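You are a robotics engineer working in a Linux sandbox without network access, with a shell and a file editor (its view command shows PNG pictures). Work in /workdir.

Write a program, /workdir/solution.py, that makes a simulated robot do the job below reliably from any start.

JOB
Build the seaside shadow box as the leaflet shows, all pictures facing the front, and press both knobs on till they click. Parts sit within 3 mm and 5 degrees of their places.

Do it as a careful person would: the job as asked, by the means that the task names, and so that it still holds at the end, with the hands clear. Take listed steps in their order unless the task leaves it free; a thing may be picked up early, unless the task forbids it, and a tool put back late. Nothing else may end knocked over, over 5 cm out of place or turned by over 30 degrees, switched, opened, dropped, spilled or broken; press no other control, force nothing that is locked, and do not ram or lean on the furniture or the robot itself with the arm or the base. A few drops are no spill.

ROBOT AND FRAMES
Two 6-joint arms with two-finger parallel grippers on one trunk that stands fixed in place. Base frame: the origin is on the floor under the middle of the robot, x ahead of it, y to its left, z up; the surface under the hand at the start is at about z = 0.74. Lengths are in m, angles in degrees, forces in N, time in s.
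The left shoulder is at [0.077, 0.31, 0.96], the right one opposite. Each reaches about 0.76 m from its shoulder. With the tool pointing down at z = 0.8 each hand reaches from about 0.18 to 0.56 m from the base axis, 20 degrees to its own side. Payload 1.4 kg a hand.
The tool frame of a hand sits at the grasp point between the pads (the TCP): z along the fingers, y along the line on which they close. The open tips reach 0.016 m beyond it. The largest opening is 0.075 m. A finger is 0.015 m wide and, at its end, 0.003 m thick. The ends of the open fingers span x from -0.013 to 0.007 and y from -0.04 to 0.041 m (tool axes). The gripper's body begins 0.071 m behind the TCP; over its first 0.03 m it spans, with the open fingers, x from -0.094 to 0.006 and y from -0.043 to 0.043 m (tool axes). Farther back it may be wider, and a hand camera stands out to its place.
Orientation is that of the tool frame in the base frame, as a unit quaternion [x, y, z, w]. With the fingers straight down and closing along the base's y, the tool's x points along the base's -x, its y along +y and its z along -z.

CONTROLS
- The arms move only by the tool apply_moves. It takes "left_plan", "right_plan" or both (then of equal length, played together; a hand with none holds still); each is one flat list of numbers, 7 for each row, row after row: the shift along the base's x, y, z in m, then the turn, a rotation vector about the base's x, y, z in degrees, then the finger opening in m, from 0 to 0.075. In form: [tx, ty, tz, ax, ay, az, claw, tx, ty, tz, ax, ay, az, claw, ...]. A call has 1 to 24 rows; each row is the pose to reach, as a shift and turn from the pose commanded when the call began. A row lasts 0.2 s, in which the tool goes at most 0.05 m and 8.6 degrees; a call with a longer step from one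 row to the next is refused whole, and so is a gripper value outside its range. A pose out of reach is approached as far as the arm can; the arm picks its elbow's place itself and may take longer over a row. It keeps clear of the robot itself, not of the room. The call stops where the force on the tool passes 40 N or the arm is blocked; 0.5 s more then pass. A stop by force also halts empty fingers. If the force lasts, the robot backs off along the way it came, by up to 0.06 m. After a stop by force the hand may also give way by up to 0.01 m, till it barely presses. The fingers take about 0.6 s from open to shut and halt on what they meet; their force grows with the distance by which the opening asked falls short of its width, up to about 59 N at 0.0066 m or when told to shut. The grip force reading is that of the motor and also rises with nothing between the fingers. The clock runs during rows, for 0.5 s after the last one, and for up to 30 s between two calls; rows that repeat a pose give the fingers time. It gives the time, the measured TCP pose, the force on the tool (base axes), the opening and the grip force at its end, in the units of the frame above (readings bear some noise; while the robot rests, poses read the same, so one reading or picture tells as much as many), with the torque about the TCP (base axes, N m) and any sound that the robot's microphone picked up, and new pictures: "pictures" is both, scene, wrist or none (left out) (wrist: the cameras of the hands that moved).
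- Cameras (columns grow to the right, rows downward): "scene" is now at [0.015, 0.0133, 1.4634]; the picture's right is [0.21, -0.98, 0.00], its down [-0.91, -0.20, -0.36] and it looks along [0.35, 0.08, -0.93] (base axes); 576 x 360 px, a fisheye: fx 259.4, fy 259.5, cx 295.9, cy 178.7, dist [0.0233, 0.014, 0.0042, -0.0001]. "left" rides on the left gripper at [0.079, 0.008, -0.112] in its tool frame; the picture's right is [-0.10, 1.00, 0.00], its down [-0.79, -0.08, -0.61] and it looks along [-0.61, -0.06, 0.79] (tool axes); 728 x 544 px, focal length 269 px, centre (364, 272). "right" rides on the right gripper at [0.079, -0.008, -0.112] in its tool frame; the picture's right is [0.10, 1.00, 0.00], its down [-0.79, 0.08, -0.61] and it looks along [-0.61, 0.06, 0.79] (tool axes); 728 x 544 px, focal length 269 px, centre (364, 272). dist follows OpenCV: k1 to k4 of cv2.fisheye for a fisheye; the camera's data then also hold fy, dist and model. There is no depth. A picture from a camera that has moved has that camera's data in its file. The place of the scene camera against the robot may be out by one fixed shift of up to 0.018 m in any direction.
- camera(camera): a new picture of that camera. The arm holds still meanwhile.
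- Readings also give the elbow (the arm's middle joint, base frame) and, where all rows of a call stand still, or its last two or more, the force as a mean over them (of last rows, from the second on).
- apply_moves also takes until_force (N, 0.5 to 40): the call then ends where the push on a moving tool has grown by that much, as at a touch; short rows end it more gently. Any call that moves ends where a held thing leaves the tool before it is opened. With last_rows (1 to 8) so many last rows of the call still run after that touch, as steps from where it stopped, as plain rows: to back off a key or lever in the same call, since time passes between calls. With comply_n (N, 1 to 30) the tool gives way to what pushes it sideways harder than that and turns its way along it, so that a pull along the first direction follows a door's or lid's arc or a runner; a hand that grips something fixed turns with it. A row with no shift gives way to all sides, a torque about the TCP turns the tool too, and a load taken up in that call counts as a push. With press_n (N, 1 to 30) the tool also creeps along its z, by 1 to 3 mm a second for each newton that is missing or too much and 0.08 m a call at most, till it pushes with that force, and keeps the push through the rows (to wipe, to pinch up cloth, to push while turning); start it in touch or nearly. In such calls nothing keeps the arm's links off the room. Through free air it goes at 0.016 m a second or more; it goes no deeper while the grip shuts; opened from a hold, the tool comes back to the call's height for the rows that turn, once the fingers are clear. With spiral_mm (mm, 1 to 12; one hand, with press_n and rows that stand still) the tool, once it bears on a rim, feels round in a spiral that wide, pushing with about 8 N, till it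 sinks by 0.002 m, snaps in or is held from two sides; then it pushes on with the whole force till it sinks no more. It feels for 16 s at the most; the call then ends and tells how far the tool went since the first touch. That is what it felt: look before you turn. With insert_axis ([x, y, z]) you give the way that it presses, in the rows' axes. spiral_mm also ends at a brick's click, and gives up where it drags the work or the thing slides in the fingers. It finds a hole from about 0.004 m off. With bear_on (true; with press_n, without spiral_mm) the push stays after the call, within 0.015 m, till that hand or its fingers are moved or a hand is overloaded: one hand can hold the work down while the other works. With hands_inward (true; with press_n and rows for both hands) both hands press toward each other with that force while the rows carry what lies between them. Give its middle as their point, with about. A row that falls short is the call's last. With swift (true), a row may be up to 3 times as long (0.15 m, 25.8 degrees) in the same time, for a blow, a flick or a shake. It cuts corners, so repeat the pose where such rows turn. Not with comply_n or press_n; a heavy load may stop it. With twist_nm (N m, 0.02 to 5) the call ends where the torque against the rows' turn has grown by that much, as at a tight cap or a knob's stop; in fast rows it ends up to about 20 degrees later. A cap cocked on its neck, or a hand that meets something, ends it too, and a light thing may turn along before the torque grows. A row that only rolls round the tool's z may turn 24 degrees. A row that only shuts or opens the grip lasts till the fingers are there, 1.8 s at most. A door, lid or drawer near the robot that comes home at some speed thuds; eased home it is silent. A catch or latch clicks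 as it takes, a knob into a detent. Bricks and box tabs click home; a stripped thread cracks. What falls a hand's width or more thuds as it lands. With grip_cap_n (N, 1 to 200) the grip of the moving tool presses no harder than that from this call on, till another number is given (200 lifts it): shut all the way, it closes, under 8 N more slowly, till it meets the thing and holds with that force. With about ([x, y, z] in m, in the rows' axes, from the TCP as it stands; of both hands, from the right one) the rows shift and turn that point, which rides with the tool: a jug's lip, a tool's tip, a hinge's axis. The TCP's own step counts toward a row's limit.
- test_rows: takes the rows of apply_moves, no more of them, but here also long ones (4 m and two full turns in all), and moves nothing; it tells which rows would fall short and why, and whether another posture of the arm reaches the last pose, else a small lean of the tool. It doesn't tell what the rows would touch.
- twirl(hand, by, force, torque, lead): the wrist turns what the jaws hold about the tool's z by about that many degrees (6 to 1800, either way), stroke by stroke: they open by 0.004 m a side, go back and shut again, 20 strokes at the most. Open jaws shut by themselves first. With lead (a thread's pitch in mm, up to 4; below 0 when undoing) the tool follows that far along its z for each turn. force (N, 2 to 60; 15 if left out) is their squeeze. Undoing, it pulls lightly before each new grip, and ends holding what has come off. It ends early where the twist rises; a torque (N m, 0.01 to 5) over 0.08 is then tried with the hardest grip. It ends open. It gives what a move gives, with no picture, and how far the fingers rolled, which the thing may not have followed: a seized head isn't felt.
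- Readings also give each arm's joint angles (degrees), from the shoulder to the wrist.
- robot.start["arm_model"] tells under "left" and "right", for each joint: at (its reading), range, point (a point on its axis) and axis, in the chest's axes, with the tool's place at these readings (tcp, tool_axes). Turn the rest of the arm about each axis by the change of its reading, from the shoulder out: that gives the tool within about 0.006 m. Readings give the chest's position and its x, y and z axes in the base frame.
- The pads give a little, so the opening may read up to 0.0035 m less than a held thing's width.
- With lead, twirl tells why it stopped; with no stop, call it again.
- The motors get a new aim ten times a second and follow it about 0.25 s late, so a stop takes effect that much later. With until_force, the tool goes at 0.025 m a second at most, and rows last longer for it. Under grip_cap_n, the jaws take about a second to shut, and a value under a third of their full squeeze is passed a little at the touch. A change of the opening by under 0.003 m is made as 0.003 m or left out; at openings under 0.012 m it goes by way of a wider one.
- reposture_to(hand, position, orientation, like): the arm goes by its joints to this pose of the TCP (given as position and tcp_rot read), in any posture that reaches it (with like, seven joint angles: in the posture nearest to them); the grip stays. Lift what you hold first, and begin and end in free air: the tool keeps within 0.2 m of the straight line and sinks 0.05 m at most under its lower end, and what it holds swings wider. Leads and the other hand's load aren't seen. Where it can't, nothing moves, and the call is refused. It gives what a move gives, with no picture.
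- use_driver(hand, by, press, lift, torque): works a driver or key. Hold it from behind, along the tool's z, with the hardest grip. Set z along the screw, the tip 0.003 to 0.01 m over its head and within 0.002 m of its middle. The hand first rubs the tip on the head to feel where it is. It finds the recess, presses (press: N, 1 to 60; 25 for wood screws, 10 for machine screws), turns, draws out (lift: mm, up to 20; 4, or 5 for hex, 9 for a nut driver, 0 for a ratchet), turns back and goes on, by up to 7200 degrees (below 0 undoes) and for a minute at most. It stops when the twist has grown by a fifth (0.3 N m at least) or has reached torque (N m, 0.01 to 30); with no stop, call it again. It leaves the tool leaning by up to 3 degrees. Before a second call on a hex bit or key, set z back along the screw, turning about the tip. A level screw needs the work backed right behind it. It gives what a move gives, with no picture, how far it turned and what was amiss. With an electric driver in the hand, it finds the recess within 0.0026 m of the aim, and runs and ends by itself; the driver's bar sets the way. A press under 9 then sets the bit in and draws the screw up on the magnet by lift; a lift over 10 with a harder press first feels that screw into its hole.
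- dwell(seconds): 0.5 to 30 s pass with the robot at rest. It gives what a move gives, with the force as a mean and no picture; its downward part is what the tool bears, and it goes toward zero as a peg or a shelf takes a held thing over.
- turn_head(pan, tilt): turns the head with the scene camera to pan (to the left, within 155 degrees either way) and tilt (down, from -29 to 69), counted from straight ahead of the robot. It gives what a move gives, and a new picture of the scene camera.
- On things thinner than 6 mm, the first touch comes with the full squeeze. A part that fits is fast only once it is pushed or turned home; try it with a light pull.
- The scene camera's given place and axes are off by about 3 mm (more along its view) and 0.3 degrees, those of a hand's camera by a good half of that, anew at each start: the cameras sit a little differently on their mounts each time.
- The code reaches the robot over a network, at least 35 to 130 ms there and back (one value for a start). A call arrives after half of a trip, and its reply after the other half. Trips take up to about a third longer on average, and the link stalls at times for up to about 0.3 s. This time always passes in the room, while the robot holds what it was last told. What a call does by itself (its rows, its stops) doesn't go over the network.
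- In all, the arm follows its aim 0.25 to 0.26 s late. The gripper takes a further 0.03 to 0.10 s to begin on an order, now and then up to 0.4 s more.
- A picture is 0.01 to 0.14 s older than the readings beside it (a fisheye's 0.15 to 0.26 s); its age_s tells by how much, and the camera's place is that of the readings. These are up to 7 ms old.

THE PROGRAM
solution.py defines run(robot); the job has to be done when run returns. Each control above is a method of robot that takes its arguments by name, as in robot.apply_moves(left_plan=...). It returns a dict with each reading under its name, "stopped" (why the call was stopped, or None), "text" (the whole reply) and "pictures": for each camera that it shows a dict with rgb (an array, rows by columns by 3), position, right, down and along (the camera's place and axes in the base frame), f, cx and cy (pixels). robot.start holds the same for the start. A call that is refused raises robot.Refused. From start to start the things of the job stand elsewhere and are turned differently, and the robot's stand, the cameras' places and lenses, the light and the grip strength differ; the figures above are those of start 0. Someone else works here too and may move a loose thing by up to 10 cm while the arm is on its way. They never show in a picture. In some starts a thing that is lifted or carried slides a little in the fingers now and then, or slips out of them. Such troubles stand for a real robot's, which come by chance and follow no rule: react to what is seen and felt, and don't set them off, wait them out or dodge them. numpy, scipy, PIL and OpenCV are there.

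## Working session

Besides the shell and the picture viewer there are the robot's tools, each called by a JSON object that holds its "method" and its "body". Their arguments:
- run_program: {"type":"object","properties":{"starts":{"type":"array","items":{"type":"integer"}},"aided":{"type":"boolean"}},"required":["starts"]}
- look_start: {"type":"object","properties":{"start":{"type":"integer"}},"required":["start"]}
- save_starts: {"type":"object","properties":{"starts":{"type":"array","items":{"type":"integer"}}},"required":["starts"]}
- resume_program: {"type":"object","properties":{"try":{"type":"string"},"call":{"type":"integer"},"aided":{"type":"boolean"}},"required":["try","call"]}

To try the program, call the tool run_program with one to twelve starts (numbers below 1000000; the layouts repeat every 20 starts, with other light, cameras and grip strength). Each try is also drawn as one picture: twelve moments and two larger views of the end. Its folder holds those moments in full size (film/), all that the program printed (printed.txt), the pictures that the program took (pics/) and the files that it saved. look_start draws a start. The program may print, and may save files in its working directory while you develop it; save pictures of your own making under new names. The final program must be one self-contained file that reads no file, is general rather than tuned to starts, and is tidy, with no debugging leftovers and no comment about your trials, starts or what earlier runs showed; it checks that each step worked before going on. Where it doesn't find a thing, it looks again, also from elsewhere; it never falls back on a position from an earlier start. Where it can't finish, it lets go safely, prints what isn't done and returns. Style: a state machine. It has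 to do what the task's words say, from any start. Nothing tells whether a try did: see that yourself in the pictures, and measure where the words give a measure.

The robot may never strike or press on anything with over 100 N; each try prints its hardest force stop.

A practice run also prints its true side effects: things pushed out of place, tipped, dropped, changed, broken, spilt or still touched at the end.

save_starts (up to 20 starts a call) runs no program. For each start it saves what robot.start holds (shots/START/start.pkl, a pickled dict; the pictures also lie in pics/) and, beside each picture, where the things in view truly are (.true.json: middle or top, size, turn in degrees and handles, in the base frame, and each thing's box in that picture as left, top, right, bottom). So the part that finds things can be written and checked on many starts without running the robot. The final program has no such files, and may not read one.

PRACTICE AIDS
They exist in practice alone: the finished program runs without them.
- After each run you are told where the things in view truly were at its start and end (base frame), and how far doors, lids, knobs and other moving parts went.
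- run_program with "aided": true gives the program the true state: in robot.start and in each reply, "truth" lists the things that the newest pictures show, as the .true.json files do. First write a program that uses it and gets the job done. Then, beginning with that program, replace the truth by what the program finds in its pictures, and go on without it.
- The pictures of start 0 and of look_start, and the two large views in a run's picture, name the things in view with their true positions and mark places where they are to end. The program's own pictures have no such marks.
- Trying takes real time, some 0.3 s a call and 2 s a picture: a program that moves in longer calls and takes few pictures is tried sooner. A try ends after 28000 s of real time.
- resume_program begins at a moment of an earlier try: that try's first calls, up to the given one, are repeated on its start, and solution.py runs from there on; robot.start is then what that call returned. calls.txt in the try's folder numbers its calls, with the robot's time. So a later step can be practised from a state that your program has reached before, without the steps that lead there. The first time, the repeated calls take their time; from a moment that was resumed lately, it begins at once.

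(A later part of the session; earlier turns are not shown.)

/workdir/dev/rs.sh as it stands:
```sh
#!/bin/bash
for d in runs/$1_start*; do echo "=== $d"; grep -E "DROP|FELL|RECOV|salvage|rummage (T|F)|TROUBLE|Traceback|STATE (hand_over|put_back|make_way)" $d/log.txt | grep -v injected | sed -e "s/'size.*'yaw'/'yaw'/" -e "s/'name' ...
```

{"method": "run_program", "body": {"starts": [241,242,243,244,245,246,247,248], "aided": true}}

```text
start 241: the program ran to its end; ended at 1585 s after 661 calls; force stops 0; side effects: none; picture: runs/047_start241/film.png
truly, at the start (base frame, m): shadow box frame middle [0.528, -0.14, 0.8], turned -23.0 degrees; surf cutout middle [0.389, 0.238, 0.76], turned -92.0 degrees; beach hut cutout middle [0.384, 0.092, 0.77], turned -92.0 degrees; boat cutout middle [0.439, 0.09, 0.778], turned -92.0 degrees; wave cutout middle [0.444, 0.237, 0.765], turned -92.0 degrees; pier cutout middle [0.504, 0.248, 0.778], turned -92.0 degrees; lighthouse cutout middle [0.499, 0.078, 0.791], turned -92.0 degrees; big wheel cutout middle [0.501, 0.158, 0.791], turned -92.0 degrees; striped side panel middle [0.579, 0.236, 0.792], turned -92.0 degrees; striped side panel middle [0.575, 0.105, 0.792], turned -92.0 degrees; sky panel middle [0.594, -0.396, 0.792], turned -83.0 degrees; clear pane middle [0.539, -0.402, 0.792], turned -83.0 degrees; top frame middle [0.409, -0.392, 0.769], turned -29.0 degrees; corner knob middle [0.411, -0.553, 0.756], turned -83.0 degrees; corner knob middle [0.46, -0.538, 0.756], turned 110.0 degrees; panel board middle [0.483, -0.439, 0.75], turned -83.0 degrees
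truly, at the end (base frame, m): shadow box frame middle [0.413, -0.093, 0.8], turned 58.0 degrees; surf cutout middle [0.362, 0.241, 0.76], turned -92.0 degrees; beach hut cutout middle [0.358, 0.094, 0.77], turned -92.0 degrees; boat cutout middle [0.413, 0.092, 0.778], turned -92.0 degrees; wave cutout middle [0.417, 0.239, 0.765], turned -92.0 degrees; pier cutout middle [0.478, 0.25, 0.778], turned -92.0 degrees; lighthouse cutout middle [0.47, 0.08, 0.791], turned -92.0 degrees; big wheel cutout middle [0.381, -0.068, 0.797], turned 58.0 degrees; striped side panel middle [0.457, -0.023, 0.798], turned -32.0 degrees; striped side panel middle [0.369, -0.163, 0.798], turned -32.0 degrees; sky panel middle [0.365, -0.063, 0.798], turned 58.0 degrees; clear pane middle [0.461, -0.122, 0.798], turned 59.0 degrees; top frame middle [0.413, -0.092, 0.858], turned 58.0 degrees; corner knob middle [0.417, -0.19, 0.859], turned -39.0 degrees; corner knob middle [0.409, 0.004, 0.859], turned 118.0 degrees; panel board middle [0.483, -0.439, 0.75], turned -83.0 degrees
Trouble: injected drop.
Trouble: injected drop.
Trouble: injected drop.
Trouble: injected drop.
Trouble: injected drop.
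Trouble: injected drop.
Trouble: injected drop.
Trouble: injected drop.
Trouble: injected drop.
Not done: the big wheel still leans in its socket.
left: 0 real 1525 s

start 242: the program ran to its end; ended at 1478 s after 594 calls; force stops 0; side effects: none; picture: runs/047_start242/film.png
truly, at the start (base frame, m): shadow box frame middle [0.378, -0.082, 0.8], turned -69.0 degrees; surf cutout middle [0.231, 0.247, 0.76], turned -88.0 degrees; beach hut cutout middle [0.236, 0.1, 0.77], turned -88.0 degrees; boat cutout middle [0.291, 0.102, 0.778], turned -88.0 degrees; wave cutout middle [0.286, 0.249, 0.765], turned -88.0 degrees; pier cutout middle [0.346, 0.264, 0.778], turned -88.0 degrees; lighthouse cutout middle [0.351, 0.094, 0.791], turned -88.0 degrees; big wheel cutout middle [0.349, 0.174, 0.791], turned -88.0 degrees; striped side panel middle [0.421, 0.257, 0.792], turned -88.0 degrees; striped side panel middle [0.425, 0.125, 0.792], turned -88.0 degrees; sky panel middle [0.456, -0.392, 0.792], turned -92.0 degrees; clear pane middle [0.401, -0.39, 0.792], turned -92.0 degrees; top frame middle [0.294, -0.301, 0.761], turned -179.0 degrees; corner knob middle [0.309, -0.524, 0.756], turned -21.0 degrees; corner knob middle [0.417, -0.527, 0.756], turned -94.0 degrees; cutout board middle [0.338, 0.188, 0.75], turned -88.0 degrees
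truly, at the end (base frame, m): shadow box frame middle [0.309, -0.102, 0.8], turned -113.0 degrees; surf cutout middle [0.231, 0.247, 0.76], turned -88.0 degrees; beach hut cutout middle [0.236, 0.1, 0.77], turned -88.0 degrees; boat cutout middle [0.291, 0.102, 0.778], turned -88.0 degrees; wave cutout middle [0.286, 0.249, 0.765], turned -88.0 degrees; pier cutout middle [0.346, 0.264, 0.778], turned -88.0 degrees; lighthouse cutout middle [0.351, 0.094, 0.791], turned -88.0 degrees; big wheel cutout middle [0.349, 0.174, 0.791], turned -88.0 degrees; striped side panel middle [0.276, -0.178, 0.798], turned -24.0 degrees; striped side panel middle [0.342, -0.027, 0.798], turned -24.0 degrees; sky panel middle [0.36, -0.125, 0.798], turned -113.0 degrees; clear pane middle [0.257, -0.08, 0.798], turned -113.0 degrees; top frame middle [0.31, -0.102, 0.858], turned -113.0 degrees; corner knob middle [0.291, -0.007, 0.859], turned -143.0 degrees; corner knob middle [0.327, -0.198, 0.859], turned -77.0 degrees; panel board middle [0.34, -0.415, 0.75], turned -93.0 degrees
Trouble: injected drop.
Trouble: injected drop.
Trouble: injected drop.
Trouble: injected drop.
Trouble: injected drop.
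Trouble: injected drop.
Trouble: injected drop.
Trouble: the back knob is not in sight.
Trouble: injected drop.
Trouble: injected drop.
The shadow box is built, and both knobs have clicked.
left: 0 real 1368 s

start 243: the program ran to its end; ended at 1568 s after 595 calls; force stops 0; side effects: none; picture: runs/047_start243/film.png
truly, at the start (base frame, m): shadow box frame middle [0.444, -0.122, 0.8], turned -64.0 degrees; surf cutout middle [0.292, 0.251, 0.76], turned -89.0 degrees; beach hut cutout middle [0.295, 0.104, 0.77], turned -89.0 degrees; boat cutout middle [0.35, 0.105, 0.778], turned -89.0 degrees; wave cutout middle [0.347, 0.252, 0.765], turned -89.0 degrees; pier cutout middle [0.407, 0.266, 0.778], turned -89.0 degrees; lighthouse cutout middle [0.41, 0.096, 0.791], turned -89.0 degrees; big wheel cutout middle [0.409, 0.176, 0.791], turned -89.0 degrees; striped side panel middle [0.482, 0.259, 0.792], turned -89.0 degrees; striped side panel middle [0.485, 0.127, 0.792], turned -89.0 degrees; sky panel middle [0.474, -0.415, 0.792], turned -92.0 degrees; clear pane middle [0.419, -0.413, 0.792], turned -92.0 degrees; top frame middle [0.26, -0.4, 0.768], turned -23.0 degrees; corner knob middle [0.297, -0.55, 0.756], turned 101.0 degrees; corner knob middle [0.349, -0.563, 0.756], turned 125.0 degrees; panel board middle [0.358, -0.441, 0.75], turned -92.0 degrees
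truly, at the end (base frame, m): shadow box frame middle [0.44, -0.1, 0.8], turned -75.0 degrees; surf cutout middle [0.292, 0.251, 0.76], turned -89.0 degrees; beach hut cutout middle [0.295, 0.104, 0.77], turned -89.0 degrees; boat cutout middle [0.35, 0.105, 0.778], turned -89.0 degrees; wave cutout middle [0.347, 0.252, 0.765], turned -89.0 degrees; pier cutout middle [0.407, 0.266, 0.778], turned -89.0 degrees; lighthouse cutout middle [0.41, 0.096, 0.791], turned -89.0 degrees; big wheel cutout middle [0.409, 0.176, 0.791], turned -89.0 degrees; striped side panel middle [0.461, -0.179, 0.798], turned 15.0 degrees; striped side panel middle [0.419, -0.02, 0.798], turned 15.0 degrees; sky panel middle [0.494, -0.085, 0.798], turned -75.0 degrees; clear pane middle [0.385, -0.113, 0.798], turned -75.0 degrees; top frame middle [0.44, -0.099, 0.858], turned -75.0 degrees; corner knob middle [0.367, -0.036, 0.859], turned 64.0 degrees; panel board middle [0.358, -0.441, 0.75], turned -92.0 degrees; cutout board middle [0.398, 0.191, 0.75], turned -89.0 degrees
Trouble: injected drop.
Trouble: injected drop.
Trouble: injected drop.
Trouble: injected drop.
Trouble: injected drop.
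Trouble: injected drop.
Trouble: injected drop.
Trouble: injected drop.
Trouble: injected drop.
The shadow box is built, and both knobs have clicked.
left: 0 real 1551 s

start 244: the program ran to its end; ended at 1507 s after 602 calls; force stops 0; side effects: none; picture: runs/047_start244/film.png
truly, at the start (base frame, m): shadow box frame middle [0.462, 0.087, 0.8], turned -83.0 degrees; surf cutout middle [0.344, 0.413, 0.76], turned -91.0 degrees; beach hut cutout middle [0.341, 0.266, 0.77], turned -91.0 degrees; boat cutout middle [0.396, 0.265, 0.778], turned -91.0 degrees; wave cutout middle [0.399, 0.412, 0.765], turned -91.0 degrees; pier cutout middle [0.459, 0.423, 0.778], turned -91.0 degrees; lighthouse cutout middle [0.456, 0.253, 0.791], turned -91.0 degrees; big wheel cutout middle [0.458, 0.333, 0.791], turned -91.0 degrees; striped side panel middle [0.534, 0.413, 0.792], turned -91.0 degrees; striped side panel middle [0.531, 0.281, 0.792], turned -91.0 degrees; sky panel middle [0.521, -0.202, 0.792], turned -91.0 degrees; clear pane middle [0.466, -0.201, 0.792], turned -91.0 degrees; top frame middle [0.298, -0.136, 0.764], turned -105.0 degrees; corner knob middle [0.318, -0.333, 0.756], turned -91.0 degrees; corner knob middle [0.383, -0.335, 0.756], turned -91.0 degrees; cutout board middle [0.448, 0.349, 0.75], turned -91.0 degrees
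truly, at the end (base frame, m): shadow box frame middle [0.365, 0.087, 0.8], turned -97.0 degrees; surf cutout middle [0.344, 0.413, 0.76], turned -91.0 degrees; beach hut cutout middle [0.341, 0.266, 0.77], turned -91.0 degrees; boat cutout middle [0.396, 0.265, 0.778], turned -91.0 degrees; wave cutout middle [0.399, 0.412, 0.765], turned -91.0 degrees; pier cutout middle [0.459, 0.423, 0.778], turned -91.0 degrees; lighthouse cutout middle [0.456, 0.253, 0.791], turned -91.0 degrees; big wheel cutout middle [0.458, 0.333, 0.791], turned -91.0 degrees; striped side panel middle [0.355, 0.005, 0.798], turned 173.0 degrees; striped side panel middle [0.375, 0.168, 0.798], turned -7.0 degrees; sky panel middle [0.421, 0.08, 0.798], turned -97.0 degrees; clear pane middle [0.308, 0.093, 0.798], turned -97.0 degrees; top frame middle [0.365, 0.087, 0.858], turned -97.0 degrees; corner knob middle [0.409, 0.0, 0.859], turned 177.0 degrees; corner knob middle [0.32, 0.173, 0.859], turned 43.0 degrees; red tape gun middle [0.449, -0.577, 0.769], turned 0.0 degrees
Trouble: injected drop.
Trouble: injected drop.
Trouble: injected drop.
Trouble: injected drop.
Trouble: there is no clear way for the left hand.
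Trouble: there is no clear way for the left hand.
Trouble: there is no clear way for the left hand.
Trouble: injected drop.
Trouble: injected drop.
Trouble: injected drop.
Trouble: injected drop.
Trouble: injected drop.
The shadow box is built, and both knobs have clicked.
left: 0 real 1402 s

start 245: the program ran to its end; ended at 1572 s after 651 calls; force stops 0; side effects: none; picture: runs/047_start245/film.png
truly, at the start (base frame, m): shadow box frame middle [0.423, -0.071, 0.8], turned 174.0 degrees; surf cutout middle [0.278, 0.316, 0.76], turned -91.0 degrees; beach hut cutout middle [0.277, 0.169, 0.77], turned -91.0 degrees; boat cutout middle [0.332, 0.168, 0.778], turned -91.0 degrees; wave cutout middle [0.333, 0.315, 0.765], turned -91.0 degrees; pier cutout middle [0.394, 0.328, 0.778], turned -91.0 degrees; lighthouse cutout middle [0.392, 0.158, 0.791], turned -91.0 degrees; big wheel cutout middle [0.393, 0.238, 0.791], turned -91.0 degrees; striped side panel middle [0.468, 0.318, 0.792], turned -91.0 degrees; striped side panel middle [0.467, 0.186, 0.792], turned -91.0 degrees; sky panel middle [0.501, -0.283, 0.792], turned -84.0 degrees; clear pane middle [0.447, -0.288, 0.792], turned -84.0 degrees; top frame middle [0.251, -0.322, 0.763], turned 96.0 degrees; corner knob middle [0.305, -0.455, 0.756], turned -33.0 degrees; corner knob middle [0.38, -0.431, 0.756], turned -84.0 degrees; cutout board middle [0.383, 0.253, 0.75], turned -91.0 degrees
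truly, at the end (base frame, m): shadow box frame middle [0.32, -0.049, 0.8], turned 180.0 degrees; surf cutout middle [0.278, 0.316, 0.76], turned -91.0 degrees; beach hut cutout middle [0.277, 0.169, 0.77], turned -91.0 degrees; boat cutout middle [0.332, 0.168, 0.778], turned -91.0 degrees; wave cutout middle [0.333, 0.315, 0.765], turned -91.0 degrees; pier cutout middle [0.394, 0.328, 0.778], turned -91.0 degrees; lighthouse cutout middle [0.392, 0.158, 0.791], turned -91.0 degrees; big wheel cutout middle [0.393, 0.238, 0.791], turned -91.0 degrees; striped side panel middle [0.237, -0.049, 0.798], turned 90.0 degrees; striped side panel middle [0.402, -0.049, 0.798], turned -90.0 degrees; sky panel middle [0.32, -0.106, 0.798], turned 180.0 degrees; clear pane middle [0.32, 0.007, 0.798], turned 180.0 degrees; top frame middle [0.319, -0.049, 0.858], turned 180.0 degrees; corner knob middle [0.4, 0.005, 0.859], turned -54.0 degrees; corner knob middle [0.239, -0.103, 0.859], turned -48.0 degrees; panel board middle [0.39, -0.324, 0.75], turned -84.0 degrees
Trouble: the right side panel does not go in.
Trouble: injected drop.
Trouble: injected drop.
Trouble: injected drop.
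Trouble: injected drop.
Trouble: injected drop.
Trouble: injected drop.
Trouble: injected drop.
Trouble: injected drop.
Trouble: injected drop.
The shadow box is built, and both knobs have clicked.
left: 0 real 1443 s

start 246: the program ran to its end; ended at 660 s after 279 calls; force stops 0; side effects: sb roof on the floor; picture: runs/047_start246/film.png
truly, at the start (base frame, m): shadow box frame middle [0.512, -0.172, 0.8], turned 32.0 degrees; surf cutout middle [0.377, 0.203, 0.76], turned -88.0 degrees; beach hut cutout middle [0.383, 0.056, 0.77], turned -88.0 degrees; boat cutout middle [0.438, 0.059, 0.778], turned -88.0 degrees; wave cutout middle [0.432, 0.205, 0.765], turned -88.0 degrees; pier cutout middle [0.491, 0.221, 0.778], turned -88.0 degrees; lighthouse cutout middle [0.498, 0.051, 0.791], turned -88.0 degrees; big wheel cutout middle [0.495, 0.131, 0.791], turned -88.0 degrees; striped side panel middle [0.567, 0.215, 0.792], turned -88.0 degrees; striped side panel middle [0.572, 0.083, 0.792], turned -88.0 degrees; sky panel middle [0.584, -0.405, 0.792], turned -88.0 degrees; clear pane middle [0.529, -0.407, 0.792], turned -88.0 degrees; top frame middle [0.38, -0.392, 0.766], turned -177.0 degrees; corner knob middle [0.395, -0.567, 0.756], turned 34.0 degrees; corner knob middle [0.437, -0.558, 0.756], turned 23.0 degrees; panel board middle [0.47, -0.439, 0.75], turned -88.0 degrees
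truly, at the end (base frame, m): shadow box frame middle [0.422, -0.128, 0.8], turned 23.0 degrees; surf cutout middle [0.377, 0.203, 0.76], turned -88.0 degrees; beach hut cutout middle [0.383, 0.056, 0.77], turned -88.0 degrees; boat cutout middle [0.438, 0.059, 0.778], turned -88.0 degrees; wave cutout middle [0.432, 0.205, 0.765], turned -88.0 degrees; pier cutout middle [0.491, 0.221, 0.778], turned -88.0 degrees; lighthouse cutout middle [0.498, 0.051, 0.791], turned -88.0 degrees; big wheel cutout middle [0.495, 0.131, 0.791], turned -88.0 degrees; striped side panel middle [0.498, -0.097, 0.798], turned -67.0 degrees; striped side panel middle [0.346, -0.161, 0.798], turned -67.0 degrees; sky panel middle [0.401, -0.076, 0.798], turned 23.0 degrees; clear pane middle [0.444, -0.18, 0.798], turned 23.0 degrees; top frame middle [0.094, 0.441, 0.014], turned -117.0 degrees; corner knob middle [0.395, -0.567, 0.756], turned 34.0 degrees; corner knob middle [0.437, -0.558, 0.756], turned 23.0 degrees; panel board middle [0.47, -0.439, 0.75], turned -88.0 degrees
Trouble: injected drop.
Trouble: there is no clear way for the left hand.
Trouble: there is no clear way for the left hand.
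Trouble: there is no clear way for the left hand.
Trouble: there is no clear way for the left hand.
Trouble: there is no clear way for the left hand.
Trouble: there is no clear way for the left hand.
Trouble: there is no clear way for the left hand.
Not done: top frame, front knob, back knob.
left: 3 real 661 s

start 247: the program ran to its end; ended at 1840 s after 671 calls; force stops 0; side effects: none; picture: runs/047_start247/film.png
truly, at the start (base frame, m): shadow box frame middle [0.385, -0.056, 0.8], turned 139.0 degrees; surf cutout middle [0.233, 0.314, 0.76], turned -87.0 degrees; beach hut cutout middle [0.24, 0.167, 0.77], turned -87.0 degrees; boat cutout middle [0.295, 0.17, 0.778], turned -87.0 degrees; wave cutout middle [0.288, 0.317, 0.765], turned -87.0 degrees; pier cutout middle [0.347, 0.332, 0.778], turned -87.0 degrees; lighthouse cutout middle [0.355, 0.163, 0.791], turned -87.0 degrees; big wheel cutout middle [0.351, 0.243, 0.791], turned -87.0 degrees; striped side panel middle [0.422, 0.327, 0.792], turned -87.0 degrees; striped side panel middle [0.429, 0.195, 0.792], turned -87.0 degrees; sky panel middle [0.433, -0.336, 0.792], turned -83.0 degrees; clear pane middle [0.379, -0.343, 0.792], turned -83.0 degrees; top frame middle [0.238, -0.275, 0.761], turned 172.0 degrees; corner knob middle [0.277, -0.491, 0.756], turned -63.0 degrees; corner knob middle [0.315, -0.487, 0.756], turned -83.0 degrees; cutout board middle [0.341, 0.257, 0.75], turned -87.0 degrees
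truly, at the end (base frame, m): shadow box frame middle [0.295, -0.041, 0.8], turned 83.0 degrees; surf cutout middle [0.233, 0.314, 0.76], turned -87.0 degrees; beach hut cutout middle [0.24, 0.167, 0.77], turned -87.0 degrees; boat cutout middle [0.295, 0.17, 0.778], turned -87.0 degrees; wave cutout middle [0.288, 0.317, 0.765], turned -87.0 degrees; pier cutout middle [0.347, 0.332, 0.778], turned -87.0 degrees; lighthouse cutout middle [0.355, 0.163, 0.791], turned -87.0 degrees; big wheel cutout middle [0.351, 0.243, 0.791], turned -87.0 degrees; sky panel middle [0.239, -0.034, 0.798], turned 83.0 degrees; clear pane middle [0.351, -0.048, 0.798], turned 83.0 degrees; top frame middle [0.295, -0.041, 0.858], turned -97.0 degrees; corner knob middle [0.339, -0.128, 0.859], turned 165.0 degrees; corner knob middle [0.258, 0.003, 0.762], turned -67.0 degrees; panel board middle [0.323, -0.38, 0.75], turned -83.0 degrees; cutout board middle [0.341, 0.257, 0.75], turned -87.0 degrees; red tape gun middle [0.349, -0.728, 0.769], turned 0.0 degrees
Trouble: injected drop.
Trouble: injected drop.
Trouble: injected drop.
Trouble: injected drop.
Trouble: injected drop.
Trouble: injected drop.
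Trouble: injected drop.
Trouble: injected drop.
Trouble: the dropped back knob is not in sight.
Trouble: the dropped back knob is not in sight.
Trouble: the dropped back knob is not in sight.
Trouble: the dropped back knob is not in sight.
Trouble: the dropped back knob is not in sight.
Not done: back knob.
left: 1 real 1592 s

start 248: the program ran to its end; ended at 1821 s after 655 calls; force stops 0; side effects: sb knob0 is still touched; picture: runs/047_start248/film.png
truly, at the start (base frame, m): shadow box frame middle [0.475, 0.075, 0.8], turned -93.0 degrees; surf cutout middle [0.331, 0.394, 0.76], turned -92.0 degrees; beach hut cutout middle [0.326, 0.247, 0.77], turned -92.0 degrees; boat cutout middle [0.381, 0.245, 0.778], turned -92.0 degrees; wave cutout middle [0.386, 0.392, 0.765], turned -92.0 degrees; pier cutout middle [0.447, 0.403, 0.778], turned -92.0 degrees; lighthouse cutout middle [0.44, 0.233, 0.791], turned -92.0 degrees; big wheel cutout middle [0.443, 0.313, 0.791], turned -92.0 degrees; striped side panel middle [0.521, 0.391, 0.792], turned -92.0 degrees; striped side panel middle [0.516, 0.259, 0.792], turned -92.0 degrees; sky panel middle [0.557, -0.223, 0.792], turned -91.0 degrees; clear pane middle [0.502, -0.223, 0.792], turned -91.0 degrees; top frame middle [0.36, -0.192, 0.769], turned 129.0 degrees; corner knob middle [0.355, -0.356, 0.756], turned -91.0 degrees; corner knob middle [0.515, -0.339, 0.756], turned -171.0 degrees; cutout board middle [0.434, 0.328, 0.75], turned -92.0 degrees
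truly, at the end (base frame, m): shadow box frame middle [0.344, 0.059, 0.8], turned -91.0 degrees; surf cutout middle [0.331, 0.394, 0.76], turned -92.0 degrees; beach hut cutout middle [0.326, 0.247, 0.77], turned -92.0 degrees; boat cutout middle [0.381, 0.245, 0.778], turned -92.0 degrees; wave cutout middle [0.386, 0.392, 0.765], turned -92.0 degrees; pier cutout middle [0.447, 0.403, 0.778], turned -92.0 degrees; lighthouse cutout middle [0.44, 0.233, 0.791], turned -92.0 degrees; big wheel cutout middle [0.443, 0.313, 0.791], turned -92.0 degrees; striped side panel middle [0.345, 0.141, 0.798], turned -1.0 degrees; sky panel middle [0.4, 0.057, 0.798], turned -91.0 degrees; clear pane middle [0.288, 0.06, 0.798], turned -91.0 degrees; top frame middle [0.344, 0.059, 0.858], turned -91.0 degrees; corner knob middle [0.392, -0.165, 0.803], turned -156.0 degrees; panel board middle [0.442, -0.252, 0.75], turned -91.0 degrees; eyelet tin middle [0.565, -0.475, 0.755], turned -84.0 degrees; cutout board middle [0.434, 0.328, 0.75], turned -92.0 degrees
truly, parts that move: brown carton left bottom flap turns from 90 (shut) to 0 (open) degrees: 0 at the start, 0 to 0 on the way, 0 at the end
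Trouble: injected drop.
Trouble: injected drop.
Trouble: injected drop.
Trouble: injected drop.
Trouble: injected drop.
Trouble: injected drop.
Trouble: the dropped front knob is not in sight.
Trouble: the dropped front knob is not in sight.
Trouble: the dropped front knob is not in sight.
Trouble: the dropped front knob is not in sight.
Trouble: the dropped front knob is not in sight.
Not done: front knob, back knob.
Trouble: injected drop.
left: 1 real 1709 s
```

```bash
cd /workdir; bash dev/rs.sh 047 | cut -c1-420
```

```text
=== runs/047_start241
 |231  STATE make_way big wheel
300 DROP top 0.82: fell [0.393, -0.141, 0.865], yaw: 49.0, tilt: 9, foot_top_z: [0.838, 0.893]} [2 views err(2 3 -1) y0.0 t8/9 68s]
    312 salv (right, (0 0 11), z(0.00 0.00 -1.00), clasp, None, skew 0, open 0.034) 1s
323 DROP top 0.58: fell [0.393, -0.135, 0.865], yaw: 49.0, tilt: 9, foot_top_z: [0.837, 0.893]} [3 views err(2 3 -2) y0.5 t8/9 54s]
    339 salv (right, (0 0 11), z(0.00 0.00 -1.00), clasp, None, skew 0, open 0.034) 1s
352 DROP top 0.62: fell [0.38, -0.126, 0.858], yaw: 56.0, tilt: 0, foot_top_z: [0.843, 0.873]} [2 views err(2 3 -1) y-0.1 t0/0 35s]
    364 salv (right, (0 0 11), z(0.00 0.00 -1.00), clasp, None, skew 0, open 0.034) 1s RECOVERED
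404 DROP front 0.13: fell [0.41, -0.553, 0.756], yaw: -83.0, tilt: 0, foot_top_z: [0.747, 0.764]} [2 views err(3 2 -0) y83.5 t2/0 3s]
424 DROP front 0.43: fell [0.453, -0.46, 0.756], yaw: -68.0, tilt: 0, foot_top_z: [0.747, 0.764]} [2 views err(2 3 1) y78.7 t3/0 7s]
446 DROP front 0.11: fell [0.452, -0.46, 0.756], yaw: -67.0, tilt: 0, foot_top_z: [0.747, 0.764]} [2 views err(2 4 -1) y72.0 t2/0 3s] RECOVERED
499 DROP back 0.67: fell [0.512, -0.187, 0.749], yaw: 163.0, tilt: 90, foot_top_z: [0.739, 0.759]} [2 views err(1 5 -0) y0.6 t89/90 3s]
    511 salv (right, (-0 -1 8), z(-0.21 -0.78 -0.59), clasp, 0.018000000000000002, skew 0, open 0.038) 0s fell [0.42, -0.382, 0.786], yaw: 179.0, tilt: 14, foot_top_z: [0.775, 0.797]} [2 views err(2 4 -1) y-10.8 t2/0 6s]
548 DROP back 0.57: fell [0.511, -0.274, 0.749], yaw: -133.0, tilt: 90, foot_top_z: [0.739, 0.76]} [2 views err(1 6 0) y-3.2 t93/90 4s]
    560 salv (right, (-3 -3 8), z(-0.71 -0.71 -0.00), clasp, 0.018000000000000002, skew 0, open 0.038) 1s fell [0.418, -0.384, 0.787], yaw: -17.0, tilt: 48, foot_top_z: [0.774, 0.8]} [2 views err(2 4 -1) y-0.1 t88/90 3s]
    583 salv (right, (-0 -1 8), z(-0.21 -0.78 -0.59), clasp, 0.018000000000000002, skew 0, open 0.038) 0s fell [0.423, -0.446, 0.787], yaw: 124.0, tilt: 11, foot_top_z: [0.777, 0.797]} [2 views err(3 4 -0) y23.9 t3/0 3s]
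613 DROP back 0.40: fell [0.43, -0.337, 0.765], yaw: -171.0, tilt: 0, foot_top_z: [0.756, 0.773]} [2 views err(1 4 -0) y62.5 t1/0 3s]
    624 salv (right, (0 0 4), z(0.00 0.00 -1.00), clasp, None, skew 0, open 0.038) 1s RECOVERED
=== runs/047_start242

210 DROP top 0.27: fell [0.294, -0.301, 0.761], yaw: -179.0, tilt: 0, foot_top_z: [0.747, 0.775]} [2 views err(1 3 -1) y0.4 t1/0 42s]
232 DROP top 0.47: fell [0.292, -0.3, 0.761], yaw: -178.0, tilt: 0, foot_top_z: [0.747, 0.775]} [2 views err(0 3 -1) y-0.1 t1/0 60s]
254 DROP top 0.22: fell [0.293, -0.302, 0.761], yaw: -179.0, tilt: 0, foot_top_z: [0.747, 0.775]} [2 views err(0 3 -1) y0.5 t1/0 38s] RECOVERED
304 DROP front 0.46: fell [0.407, -0.343, 0.768], yaw: 37.0, tilt: 0, foot_top_z: [0.759, 0.776]} [2 views err(1 4 0) y19.4 t2/0 12s]
    316 salv (right, (0 0 4), z(0.00 0.00 -1.00), clasp, None, skew 0, open 0.038) 3s
327 DROP front 0.55: fell [0.384, -0.146, 0.749], yaw: 101.0, tilt: 90, foot_top_z: [0.737, 0.761]} [4 views err(1 4 -0) y-0.8 t90/90 5s]
    344 salv (right, (1 -3 8), z(0.25 -0.95 0.17), clasp, 0.018000000000000002, skew 0, open 0.038) 1s fell [0.281, -0.408, 0.788], yaw: -67.0, tilt: 64, foot_top_z: [0.774, 0.801]} [2 views err(1 3 -1) y0.3 t88/90 8s]
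    367 salv (right, (-0 -1 8), z(-0.00 -0.81 -0.59), clasp, 0.018000000000000002, skew 0, open 0.038) 1s fell [0.278, -0.411, 0.784], yaw: -112.0, tilt: 20, foot_top_z: [0.772, 0.796]} [2 views err(0 3 -0) y-85.1 t2/0 6s]
399 DROP front 0.42: fell [0.344, -0.301, 0.756], yaw: -120.0, tilt: 0, foot_top_z: [0.747, 0.764]} [2 views err(0 5 -0) y-77.2 t2/0 7s] RECOVERED
448 DROP back 0.33: fell [0.436, -0.444, 0.756], yaw: -66.0, tilt: 180, foot_top_z: [0.747, 0.764]} [2 views err(1 4 -0) y37.5 t177/180 6s]
    459 salv (right, (1 -1 8), z(0.57 -0.57 0.59), clasp, 0.018000000000000002, skew 0, open 0.038) 2s fell [0.283, -0.416, 0.784], yaw: 171.0, tilt: 93, foot_top_z: [0.774, 0.795]} [2 views err(0 4 -1) y1.6 t88/90 7s]
    485 salv (right, (-0 -1 8), z(-0.00 -0.81 -0.59), clasp, 0.018000000000000002, skew 0, open 0.038) 1s |487  TROUBLE the back knob is not in sight fell [0.335, -0.423, 0.757], yaw: -84.0, tilt: 90, foot_top_z: [0.746, 0.767]} [2 views err(1 4 -1) y0.6 t89/90 3s]
    498 salv (right, (-0 -2 8), z(0.00 -0.88 -0.47), clasp, 0.018000000000000002, skew 0, open 0.038) 0s fell [0.276, -0.414, 0.784], yaw: -49.0, tilt: 19, foot_top_z: [0.773, 0.795]} [2 views err(1 4 0) y-18.6 t3/0 3s]
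532 DROP back 0.37: fell [0.303, -0.375, 0.756], yaw: -18.0, tilt: 0, foot_top_z: [0.747, 0.764]} [2 views err(1 5 0) y60.4 t2/0 4s]
554 DROP back 0.35: fell [0.309, -0.356, 0.756], yaw: -24.0, tilt: 0, foot_top_z: [0.747, 0.764]} [2 views err(0 4 0) y5.1 t2/0 7s] RECOVERED
=== runs/047_start243

224 DROP top 0.65: fell [0.357, -0.255, 0.805], yaw: 33.0, tilt: 58, foot_top_z: [0.74, 0.87]} [2 views err(6 -2 -1) y-0.5 t58/58 54s]
    236 salv (right, (0 0 14), z(0.50 0.00 -0.87), clasp, None, skew 0, open 0.034) 1s
247 DROP top 0.64: fell [0.324, -0.19, 0.848], yaw: 51.0, tilt: 22, foot_top_z: [0.798, 0.897]} [5 views err(6 -2 -1) y0.2 t22/22 48s]
    272 salv (right, (0 0 11), z(0.00 0.00 -1.00), clasp, None, skew 0, open 0.023) 1s
286 DROP top 0.35: fell [0.27, -0.243, 0.815], yaw: 62.0, tilt: 41, foot_top_z: [0.747, 0.883]} [2 views err(6 -2 0) y0.3 t40/41 34s]
    298 salv (right, (0 0 14), z(-0.50 0.00 -0.87), clasp, None, skew 0, open 0.034) 1s |306  STATE make_way top frame RECOVERED
365 DROP front 0.57: fell [0.423, -0.312, 0.756], yaw: 169.0, tilt: 0, foot_top_z: [0.747, 0.764]} [2 views err(5 -2 -0) y85.0 t1/0 3s]
385 DROP front 0.15: fell [0.426, -0.313, 0.756], yaw: 169.0, tilt: 0, foot_top_z: [0.747, 0.764]} [2 views err(5 -2 -1) y5.7 t1/0 3s]
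407 DROP front 0.32: fell [0.422, -0.314, 0.756], yaw: 169.0, tilt: 0, foot_top_z: [0.747, 0.764]} [2 views err(6 -1 -1) y8.5 t1/0 3s] RECOVERED
459 DROP back 0.73: fell [0.543, -0.336, 0.748], yaw: -89.0, tilt: 180, foot_top_z: [0.74, 0.757]} [2 views err(5 -1 1) y-22.4 t180/180 2s]
    471 salv (right, (0 0 9), z(0.51 0.29 0.81), clasp, 0.018000000000000002, skew 0, open 0.038) 1s fell [0.3, -0.378, 0.786], yaw: -43.0, tilt: 104, foot_top_z: [0.771, 0.8]} [2 views err(4 -2 -2) y0.0 t91/90 4s]
    495 salv (right, (-0 -1 8), z(-0.00 -0.81 -0.59), clasp, 0.018000000000000002, skew 0, open 0.038) 1s fell [0.302, -0.378, 0.789], yaw: -19.0, tilt: 12, foot_top_z: [0.778, 0.799]} [2 views err(4 -2 -1) y-9.1 t0/0 3s]
528 DROP back 0.48: fell [0.399, -0.348, 0.756], yaw: 30.0, tilt: 0, foot_top_z: [0.747, 0.764]} [2 views err(4 -4 -1) y23.4 t1/0 3s]
550 DROP back 0.20: fell [0.397, -0.348, 0.756], yaw: 30.0, tilt: 0, foot_top_z: [0.747, 0.764]} [2 views err(5 -2 -1) y-40.4 t1/0 3s] RECOVERED
=== runs/047_start244

206 DROP top 0.37: fell [0.295, -0.137, 0.764], yaw: -105.0, tilt: 9, foot_top_z: [0.74, 0.787]} [2 views err(-1 -4 -1) y-0.0 t8/9 41s]
233 DROP top 0.47: fell [0.319, -0.094, 0.766], yaw: -99.0, tilt: 6, foot_top_z: [0.74, 0.791]} [2 views err(-2 -3 -1) y0.1 t6/6 63s]
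255 DROP top 0.13: fell [0.316, -0.095, 0.766], yaw: -98.0, tilt: 6, foot_top_z: [0.74, 0.791]} [2 views err(-2 -3 -1) y-0.4 t6/6 40s] RECOVERED
313 DROP front 0.38: fell [0.432, -0.212, 0.756], yaw: -41.0, tilt: 180, foot_top_z: [0.747, 0.764]} [2 views err(-1 -4 -0) y-10.8 t179/180 7s]
    325 salv (left, (1 0 8), z(0.78 0.21 0.59), clasp, 0.018000000000000002, skew 0, open 0.038) 3s |327  TROUBLE there is no clear way for the left hand fell [0.432, -0.212, 0.756], yaw: -41.0, tilt: 180, foot_top_z: [0.747, 0.764]} [2 views err(-1 -3 0) y-24.3 t179/180 7s]
    336 salv (left, (1 -0 8), z(0.81 -0.00 0.59), clasp, 0.018000000000000002, skew 0, open 0.038) 3s |338  TROUBLE there is no clear way for the left hand fell [0.432, -0.212, 0.756], yaw: -41.0, tilt: 180, foot_top_z: [0.747, 0.764]} [2 views err(-1 -3 0) y-26.0 t178/180 5s]
    347 salv (left, (1 -0 8), z(0.81 -0.00 0.59), clasp, 0.018000000000000002, skew 0, open 0.038) 3s |349  TROUBLE there is no clear way for the left hand fell [0.432, -0.212, 0.756], yaw: -41.0, tilt: 180, foot_top_z: [0.747, 0.764]} [2 views err(-1 -3 0) y-39.7 t178/180 6s]
    358 salv (right, (-1 -0 8), z(-0.70 -0.40 0.59), clasp, 0.018000000000000002, skew 0, open 0.038) 2s fell [0.35, -0.167, 0.795], yaw: 28.0, tilt: 93, foot_top_z: [0.783, 0.807]} [2 views err(-1 -4 -0) y-27.2 t1/0 4s]
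393 DROP front 0.21: fell [0.349, -0.135, 0.756], yaw: 44.0, tilt: 0, foot_top_z: [0.747, 0.764]} [2 views err(-3 -5 -1) y-47.3 t1/0 5s]
414 DROP front 0.39: fell [0.359, -0.104, 0.757], yaw: -1.0, tilt: 90, foot_top_z: [0.744, 0.769]} [3 views err(-3 -4 -1) y0.3 t89/90 4s]
    429 salv (right, (-0 -4 8), z(-0.00 -1.00 -0.00), clasp, 0.018000000000000002, skew 0, open 0.038) 0s fell [0.346, -0.167, 0.791], yaw: -99.0, tilt: 46, foot_top_z: [0.776, 0.806]} [2 views err(-2 -4 -1) y-0.4 t89/90 8s]
    450 salv (right, (-0 -2 8), z(-0.23 -0.85 -0.47), clasp, 0.018000000000000002, skew 0, open 0.038) 1s fell [0.341, -0.169, 0.786], yaw: -72.0, tilt: 18, foot_top_z: [0.775, 0.798]} [2 views err(-3 -3 -1) y-55.3 t1/0 7s] RECOVERED
512 DROP back 0.50: fell [0.386, -0.238, 0.756], yaw: -30.0, tilt: 0, foot_top_z: [0.747, 0.764]} [2 views err(-3 -4 -0) y86.6 t1/0 3s]
534 DROP back 0.31: fell [0.388, -0.214, 0.756], yaw: -4.0, tilt: 0, foot_top_z: [0.747, 0.764]} [2 views err(-2 -3 -0) y32.4 t2/0 5s]
555 DROP back 0.20: fell [0.388, -0.209, 0.756], yaw: 4.0, tilt: 0, foot_top_z: [0.747, 0.764]} [2 views err(-3 -3 -0) y-13.6 t1/0 4s] RECOVERED
=== runs/047_start245
 |178  TROUBLE the right side panel does not go in
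315 DROP top 0.39: fell [0.27, -0.311, 0.767], yaw: 104.0, tilt: 11, foot_top_z: [0.74, 0.795]} [2 views err(7 -3 -0) y0.2 t11/11 38s]
336 DROP top 0.32: fell [0.266, -0.311, 0.767], yaw: 104.0, tilt: 10, foot_top_z: [0.74, 0.794]} [2 views err(6 -3 -1) y0.6 t10/10 52s]
357 DROP top 0.44: fell [0.298, -0.277, 0.769], yaw: 120.0, tilt: 7, foot_top_z: [0.744, 0.795]} [2 views err(6 -3 -0) y0.1 t6/7 32s] RECOVERED
404 DROP front 0.37: fell [0.437, -0.37, 0.757], yaw: 96.0, tilt: 90, foot_top_z: [0.746, 0.767]} [2 views err(6 -3 -1) y0.8 t91/90 7s]
    416 salv (right, (-0 -1 8), z(-0.21 -0.78 -0.59), clasp, 0.018000000000000002, skew 0, open 0.038) 0s fell [0.329, -0.299, 0.787], yaw: 85.0, tilt: 17, foot_top_z: [0.776, 0.798]} [2 views err(6 -3 -1) y85.4 t1/0 6s]
450 DROP front 0.30: fell [0.358, -0.268, 0.756], yaw: 107.0, tilt: 0, foot_top_z: [0.747, 0.764]} [2 views err(7 -3 0) y-84.1 t2/0 7s]
472 DROP front 0.43: fell [0.379, -0.213, 0.756], yaw: 157.0, tilt: 0, foot_top_z: [0.747, 0.764]} [2 views err(6 -2 0) y75.9 t2/0 7s] RECOVERED
526 DROP back 0.45: fell [0.388, -0.303, 0.756], yaw: -66.0, tilt: 0, foot_top_z: [0.747, 0.764]} [2 views err(6 -3 1) y88.0 t1/0 5s]
550 DROP back 0.84: fell [0.265, -0.139, 0.748], yaw: -66.0, tilt: 180, foot_top_z: [0.74, 0.757]} [2 views err(5 -3 1) y25.1 t178/180 4s]
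    561 salv (right, (0 -0 10), z(0.47 -0.00 0.88), clasp, 0.018000000000000002, skew 0, open 0.038) 1s fell [0.33, -0.326, 0.788], yaw: 5.0, tilt: 109, foot_top_z: [0.774, 0.803]} [2 views err(6 -3 -1) y0.3 t88/90 3s]
    581 salv (right, (-0 -1 8), z(0.00 -0.81 -0.59), clasp, 0.018000000000000002, skew 0, open 0.032) 0s fell [0.329, -0.33, 0.785], yaw: -48.0, tilt: 12, foot_top_z: [0.774, 0.796]} [2 views err(6 -2 -1) y8.5 t2/0 6s]
611 DROP back 0.31: fell [0.326, -0.331, 0.756], yaw: -49.0, tilt: 0, foot_top_z: [0.747, 0.764]} [2 views err(6 -3 -1) y45.9 t2/0 3s] RECOVERED
=== runs/047_start246

209 DROP top 0.76: fell [0.394, -0.219, 0.814], yaw: -161.0, tilt: 84, foot_top_z: [0.74, 0.888]} [3 views err(-1 -1 -1) y-0.5 t84/84 72s]
    224 salv (right, (-55 49 3), z(0.00 -1.00 -0.00), clasp, 0.0058, skew 0, open 0.026) 1s |233  STATE hand_over top frame |254  STATE make_way top frame |254  STATE put_back top frame |257  TROUBLE there is no clear way for the left hand |262  STATE make_way top frame |262  STATE put_back top frame |262  TROUBLE there is no clear way for the left hand |265  STATE make_way top frame |265  STATE put_back top frame |2
=== runs/047_start247

218 DROP top 0.38: fell [0.286, -0.263, 0.77], yaw: 176.0, tilt: 12, foot_top_z: [0.74, 0.801]} [2 views err(1 2 -0) y0.2 t12/12 54s]
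239 DROP top 0.79: fell [0.345, -0.149, 0.804], yaw: -113.0, tilt: 78, foot_top_z: [0.74, 0.868]} [2 views err(0 2 0) y-0.2 t78/78 62s]
    251 salv (right, (55 -49 3), z(0.00 1.00 -0.00), clasp, 0.0058, skew 0, open 0.026) 1s |262  STATE hand_over top frame
286 DROP top 0.58: fell [0.327, -0.006, 0.863], yaw: -77.0, tilt: 7, foot_top_z: [0.837, 0.889]} [2 views err(3 3 -1) y-0.4 t7/7 67s]
    298 salv (right, (0 0 12), z(-0.26 0.00 -0.97), clasp, None, skew 0, open 0.034) 1s RECOVERED
338 DROP front 0.81: fell [0.39, -0.187, 0.748], yaw: 137.0, tilt: 180, foot_top_z: [0.74, 0.757]} [2 views err(1 4 1) y-31.6 t179/180 3s]
    350 salv (left, (-0 1 8), z(-0.21 0.78 0.59), clasp, 0.018000000000000002, skew 0, open 0.038) 1s fell [0.391, -0.119, 0.782], yaw: 152.0, tilt: 91, foot_top_z: [0.769, 0.795]} [2 views err(0 4 0) y-0.3 t88/90 4s]
    374 salv (right, (-0 -1 8), z(-0.40 -0.70 -0.59), clasp, 0.018000000000000002, skew 0, open 0.027) 1s fell [0.264, -0.385, 0.786], yaw: -30.0, tilt: 20, foot_top_z: [0.774, 0.798]} [2 views err(-0 3 -0) y45.4 t2/0 5s]
413 DROP front 0.19: fell [0.268, -0.387, 0.756], yaw: -27.0, tilt: 0, foot_top_z: [0.747, 0.764]} [2 views err(-0 3 -0) y40.6 t1/0 6s]
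436 DROP front 0.44: fell [0.319, -0.328, 0.756], yaw: 22.0, tilt: 0, foot_top_z: [0.747, 0.764]} [2 views err(0 4 -0) y33.6 t1/0 4s] RECOVERED
489 DROP back 0.82: fell [0.343, -0.047, 0.859], yaw: 56.0, tilt: 0, foot_top_z: [0.85, 0.867]} [2 views err(0 4 -1) y79.2 t1/0 3s]
    501 salv (right, (-0 -0 4), z(0.00 0.00 -1.00), clasp, None, skew 0, open 0.038) 2s
512 DROP back 0.80: fell [0.258, 0.003, 0.762], yaw: -67.0, tilt: 180, foot_top_z: [0.753, 0.77]} |537  TROUBLE the dropped back knob is not in sight fell [0.258, 0.003, 0.762], yaw: -67.0, tilt: 180, foot_top_z: [0.753, 0.77]} |573  TROUBLE the dropped back knob is not in sight fell [0.258, 0.003, 0.762], yaw: -67.0, tilt: 180, foot_top_z: [0.753, 0.77]} |605  TROUBLE the dropped back knob is not in sight fell [0.25
=== runs/047_start248

201 DROP top 0.17: fell [0.358, -0.191, 0.769], yaw: 130.0, tilt: 7, foot_top_z: [0.742, 0.796]} [2 views err(3 -4 -1) y-0.4 t7/7 45s]
223 DROP top 0.71: fell [0.357, -0.044, 0.832], yaw: -135.0, tilt: 48, foot_top_z: [0.745, 0.919]} [2 views err(1 -4 -2) y0.4 t48/48 60s]
    235 salv (right, (0 0 11), z(0.00 0.00 -1.00), clasp, None, skew 0, open 0.034) 2s |243  STATE make_way top frame |243  STATE put_back top frame
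271 DROP top 0.19: fell [0.352, -0.191, 0.769], yaw: 130.0, tilt: 8, foot_top_z: [0.741, 0.797]} [2 views err(2 -3 -1) y-0.5 t8/8 50s] RECOVERED
319 DROP front 0.53: fell [0.485, -0.083, 0.748], yaw: -116.0, tilt: 180, foot_top_z: [0.74, 0.757]} [2 views err(2 -4 1) y-27.9 t179/180 5s]
    331 salv (left, (-0 1 8), z(-0.40 0.70 0.59), clasp, 0.018000000000000002, skew 0, open 0.038) 3s fell [0.423, -0.079, 0.778], yaw: -27.0, tilt: 92, foot_top_z: [0.765, 0.79]} [3 views err(3 -4 0) y-0.6 t92/90 7s]
    363 salv (right, (-0 -1 8), z(-0.21 -0.78 -0.59), clasp, 0.018000000000000002, skew 0, open 0.038) 1s fell [0.382, -0.189, 0.787], yaw: -14.0, tilt: 13, foot_top_z: [0.776, 0.798]} [2 views err(3 -4 -1) y74.8 t2/0 6s]
403 DROP front 0.75: fell [0.299, 0.074, 0.859], yaw: -41.0, tilt: 0, foot_top_z: [0.85, 0.867]} [2 views err(4 -3 -1) y12.2 t2/0 3s]
    415 salv (left, (0 0 4), z(0.00 0.00 -1.00), clasp, None, skew 0, open 0.038) 4s
430 DROP front 0.41: fell [0.117, 0.131, 0.054], yaw: 25.0, tilt: 0, foot_top_z: [0.046, 0.063]} |456  TROUBLE the dropped front knob is not in sight fell [0.355, -0.356, 0.756], yaw: -91.0, tilt: 0, foot_top_z: [0.747, 0.764]} |497  TROUBLE the dropped front knob is not in sight fell [0.355, -0.356, 0.756], yaw: -91.0, tilt: 0, foot_top_z: [0.747, 0.764]} |538  TROUBLE the dropped front knob is not in sight fell [0.
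636 DROP back 0.63: fell [0.391, -0.166, 0.757], yaw: -161.0, tilt: 90, foot_top_z: [0.744, 0.769]} [32 views err(2 -2 -0) y-0.5 t76/90 2s]
    648 salv (right, (0 -1 8), z(0.21 -0.78 -0.59), clasp, 0.018000000000000002, skew 0, open 0.038) 0s
```

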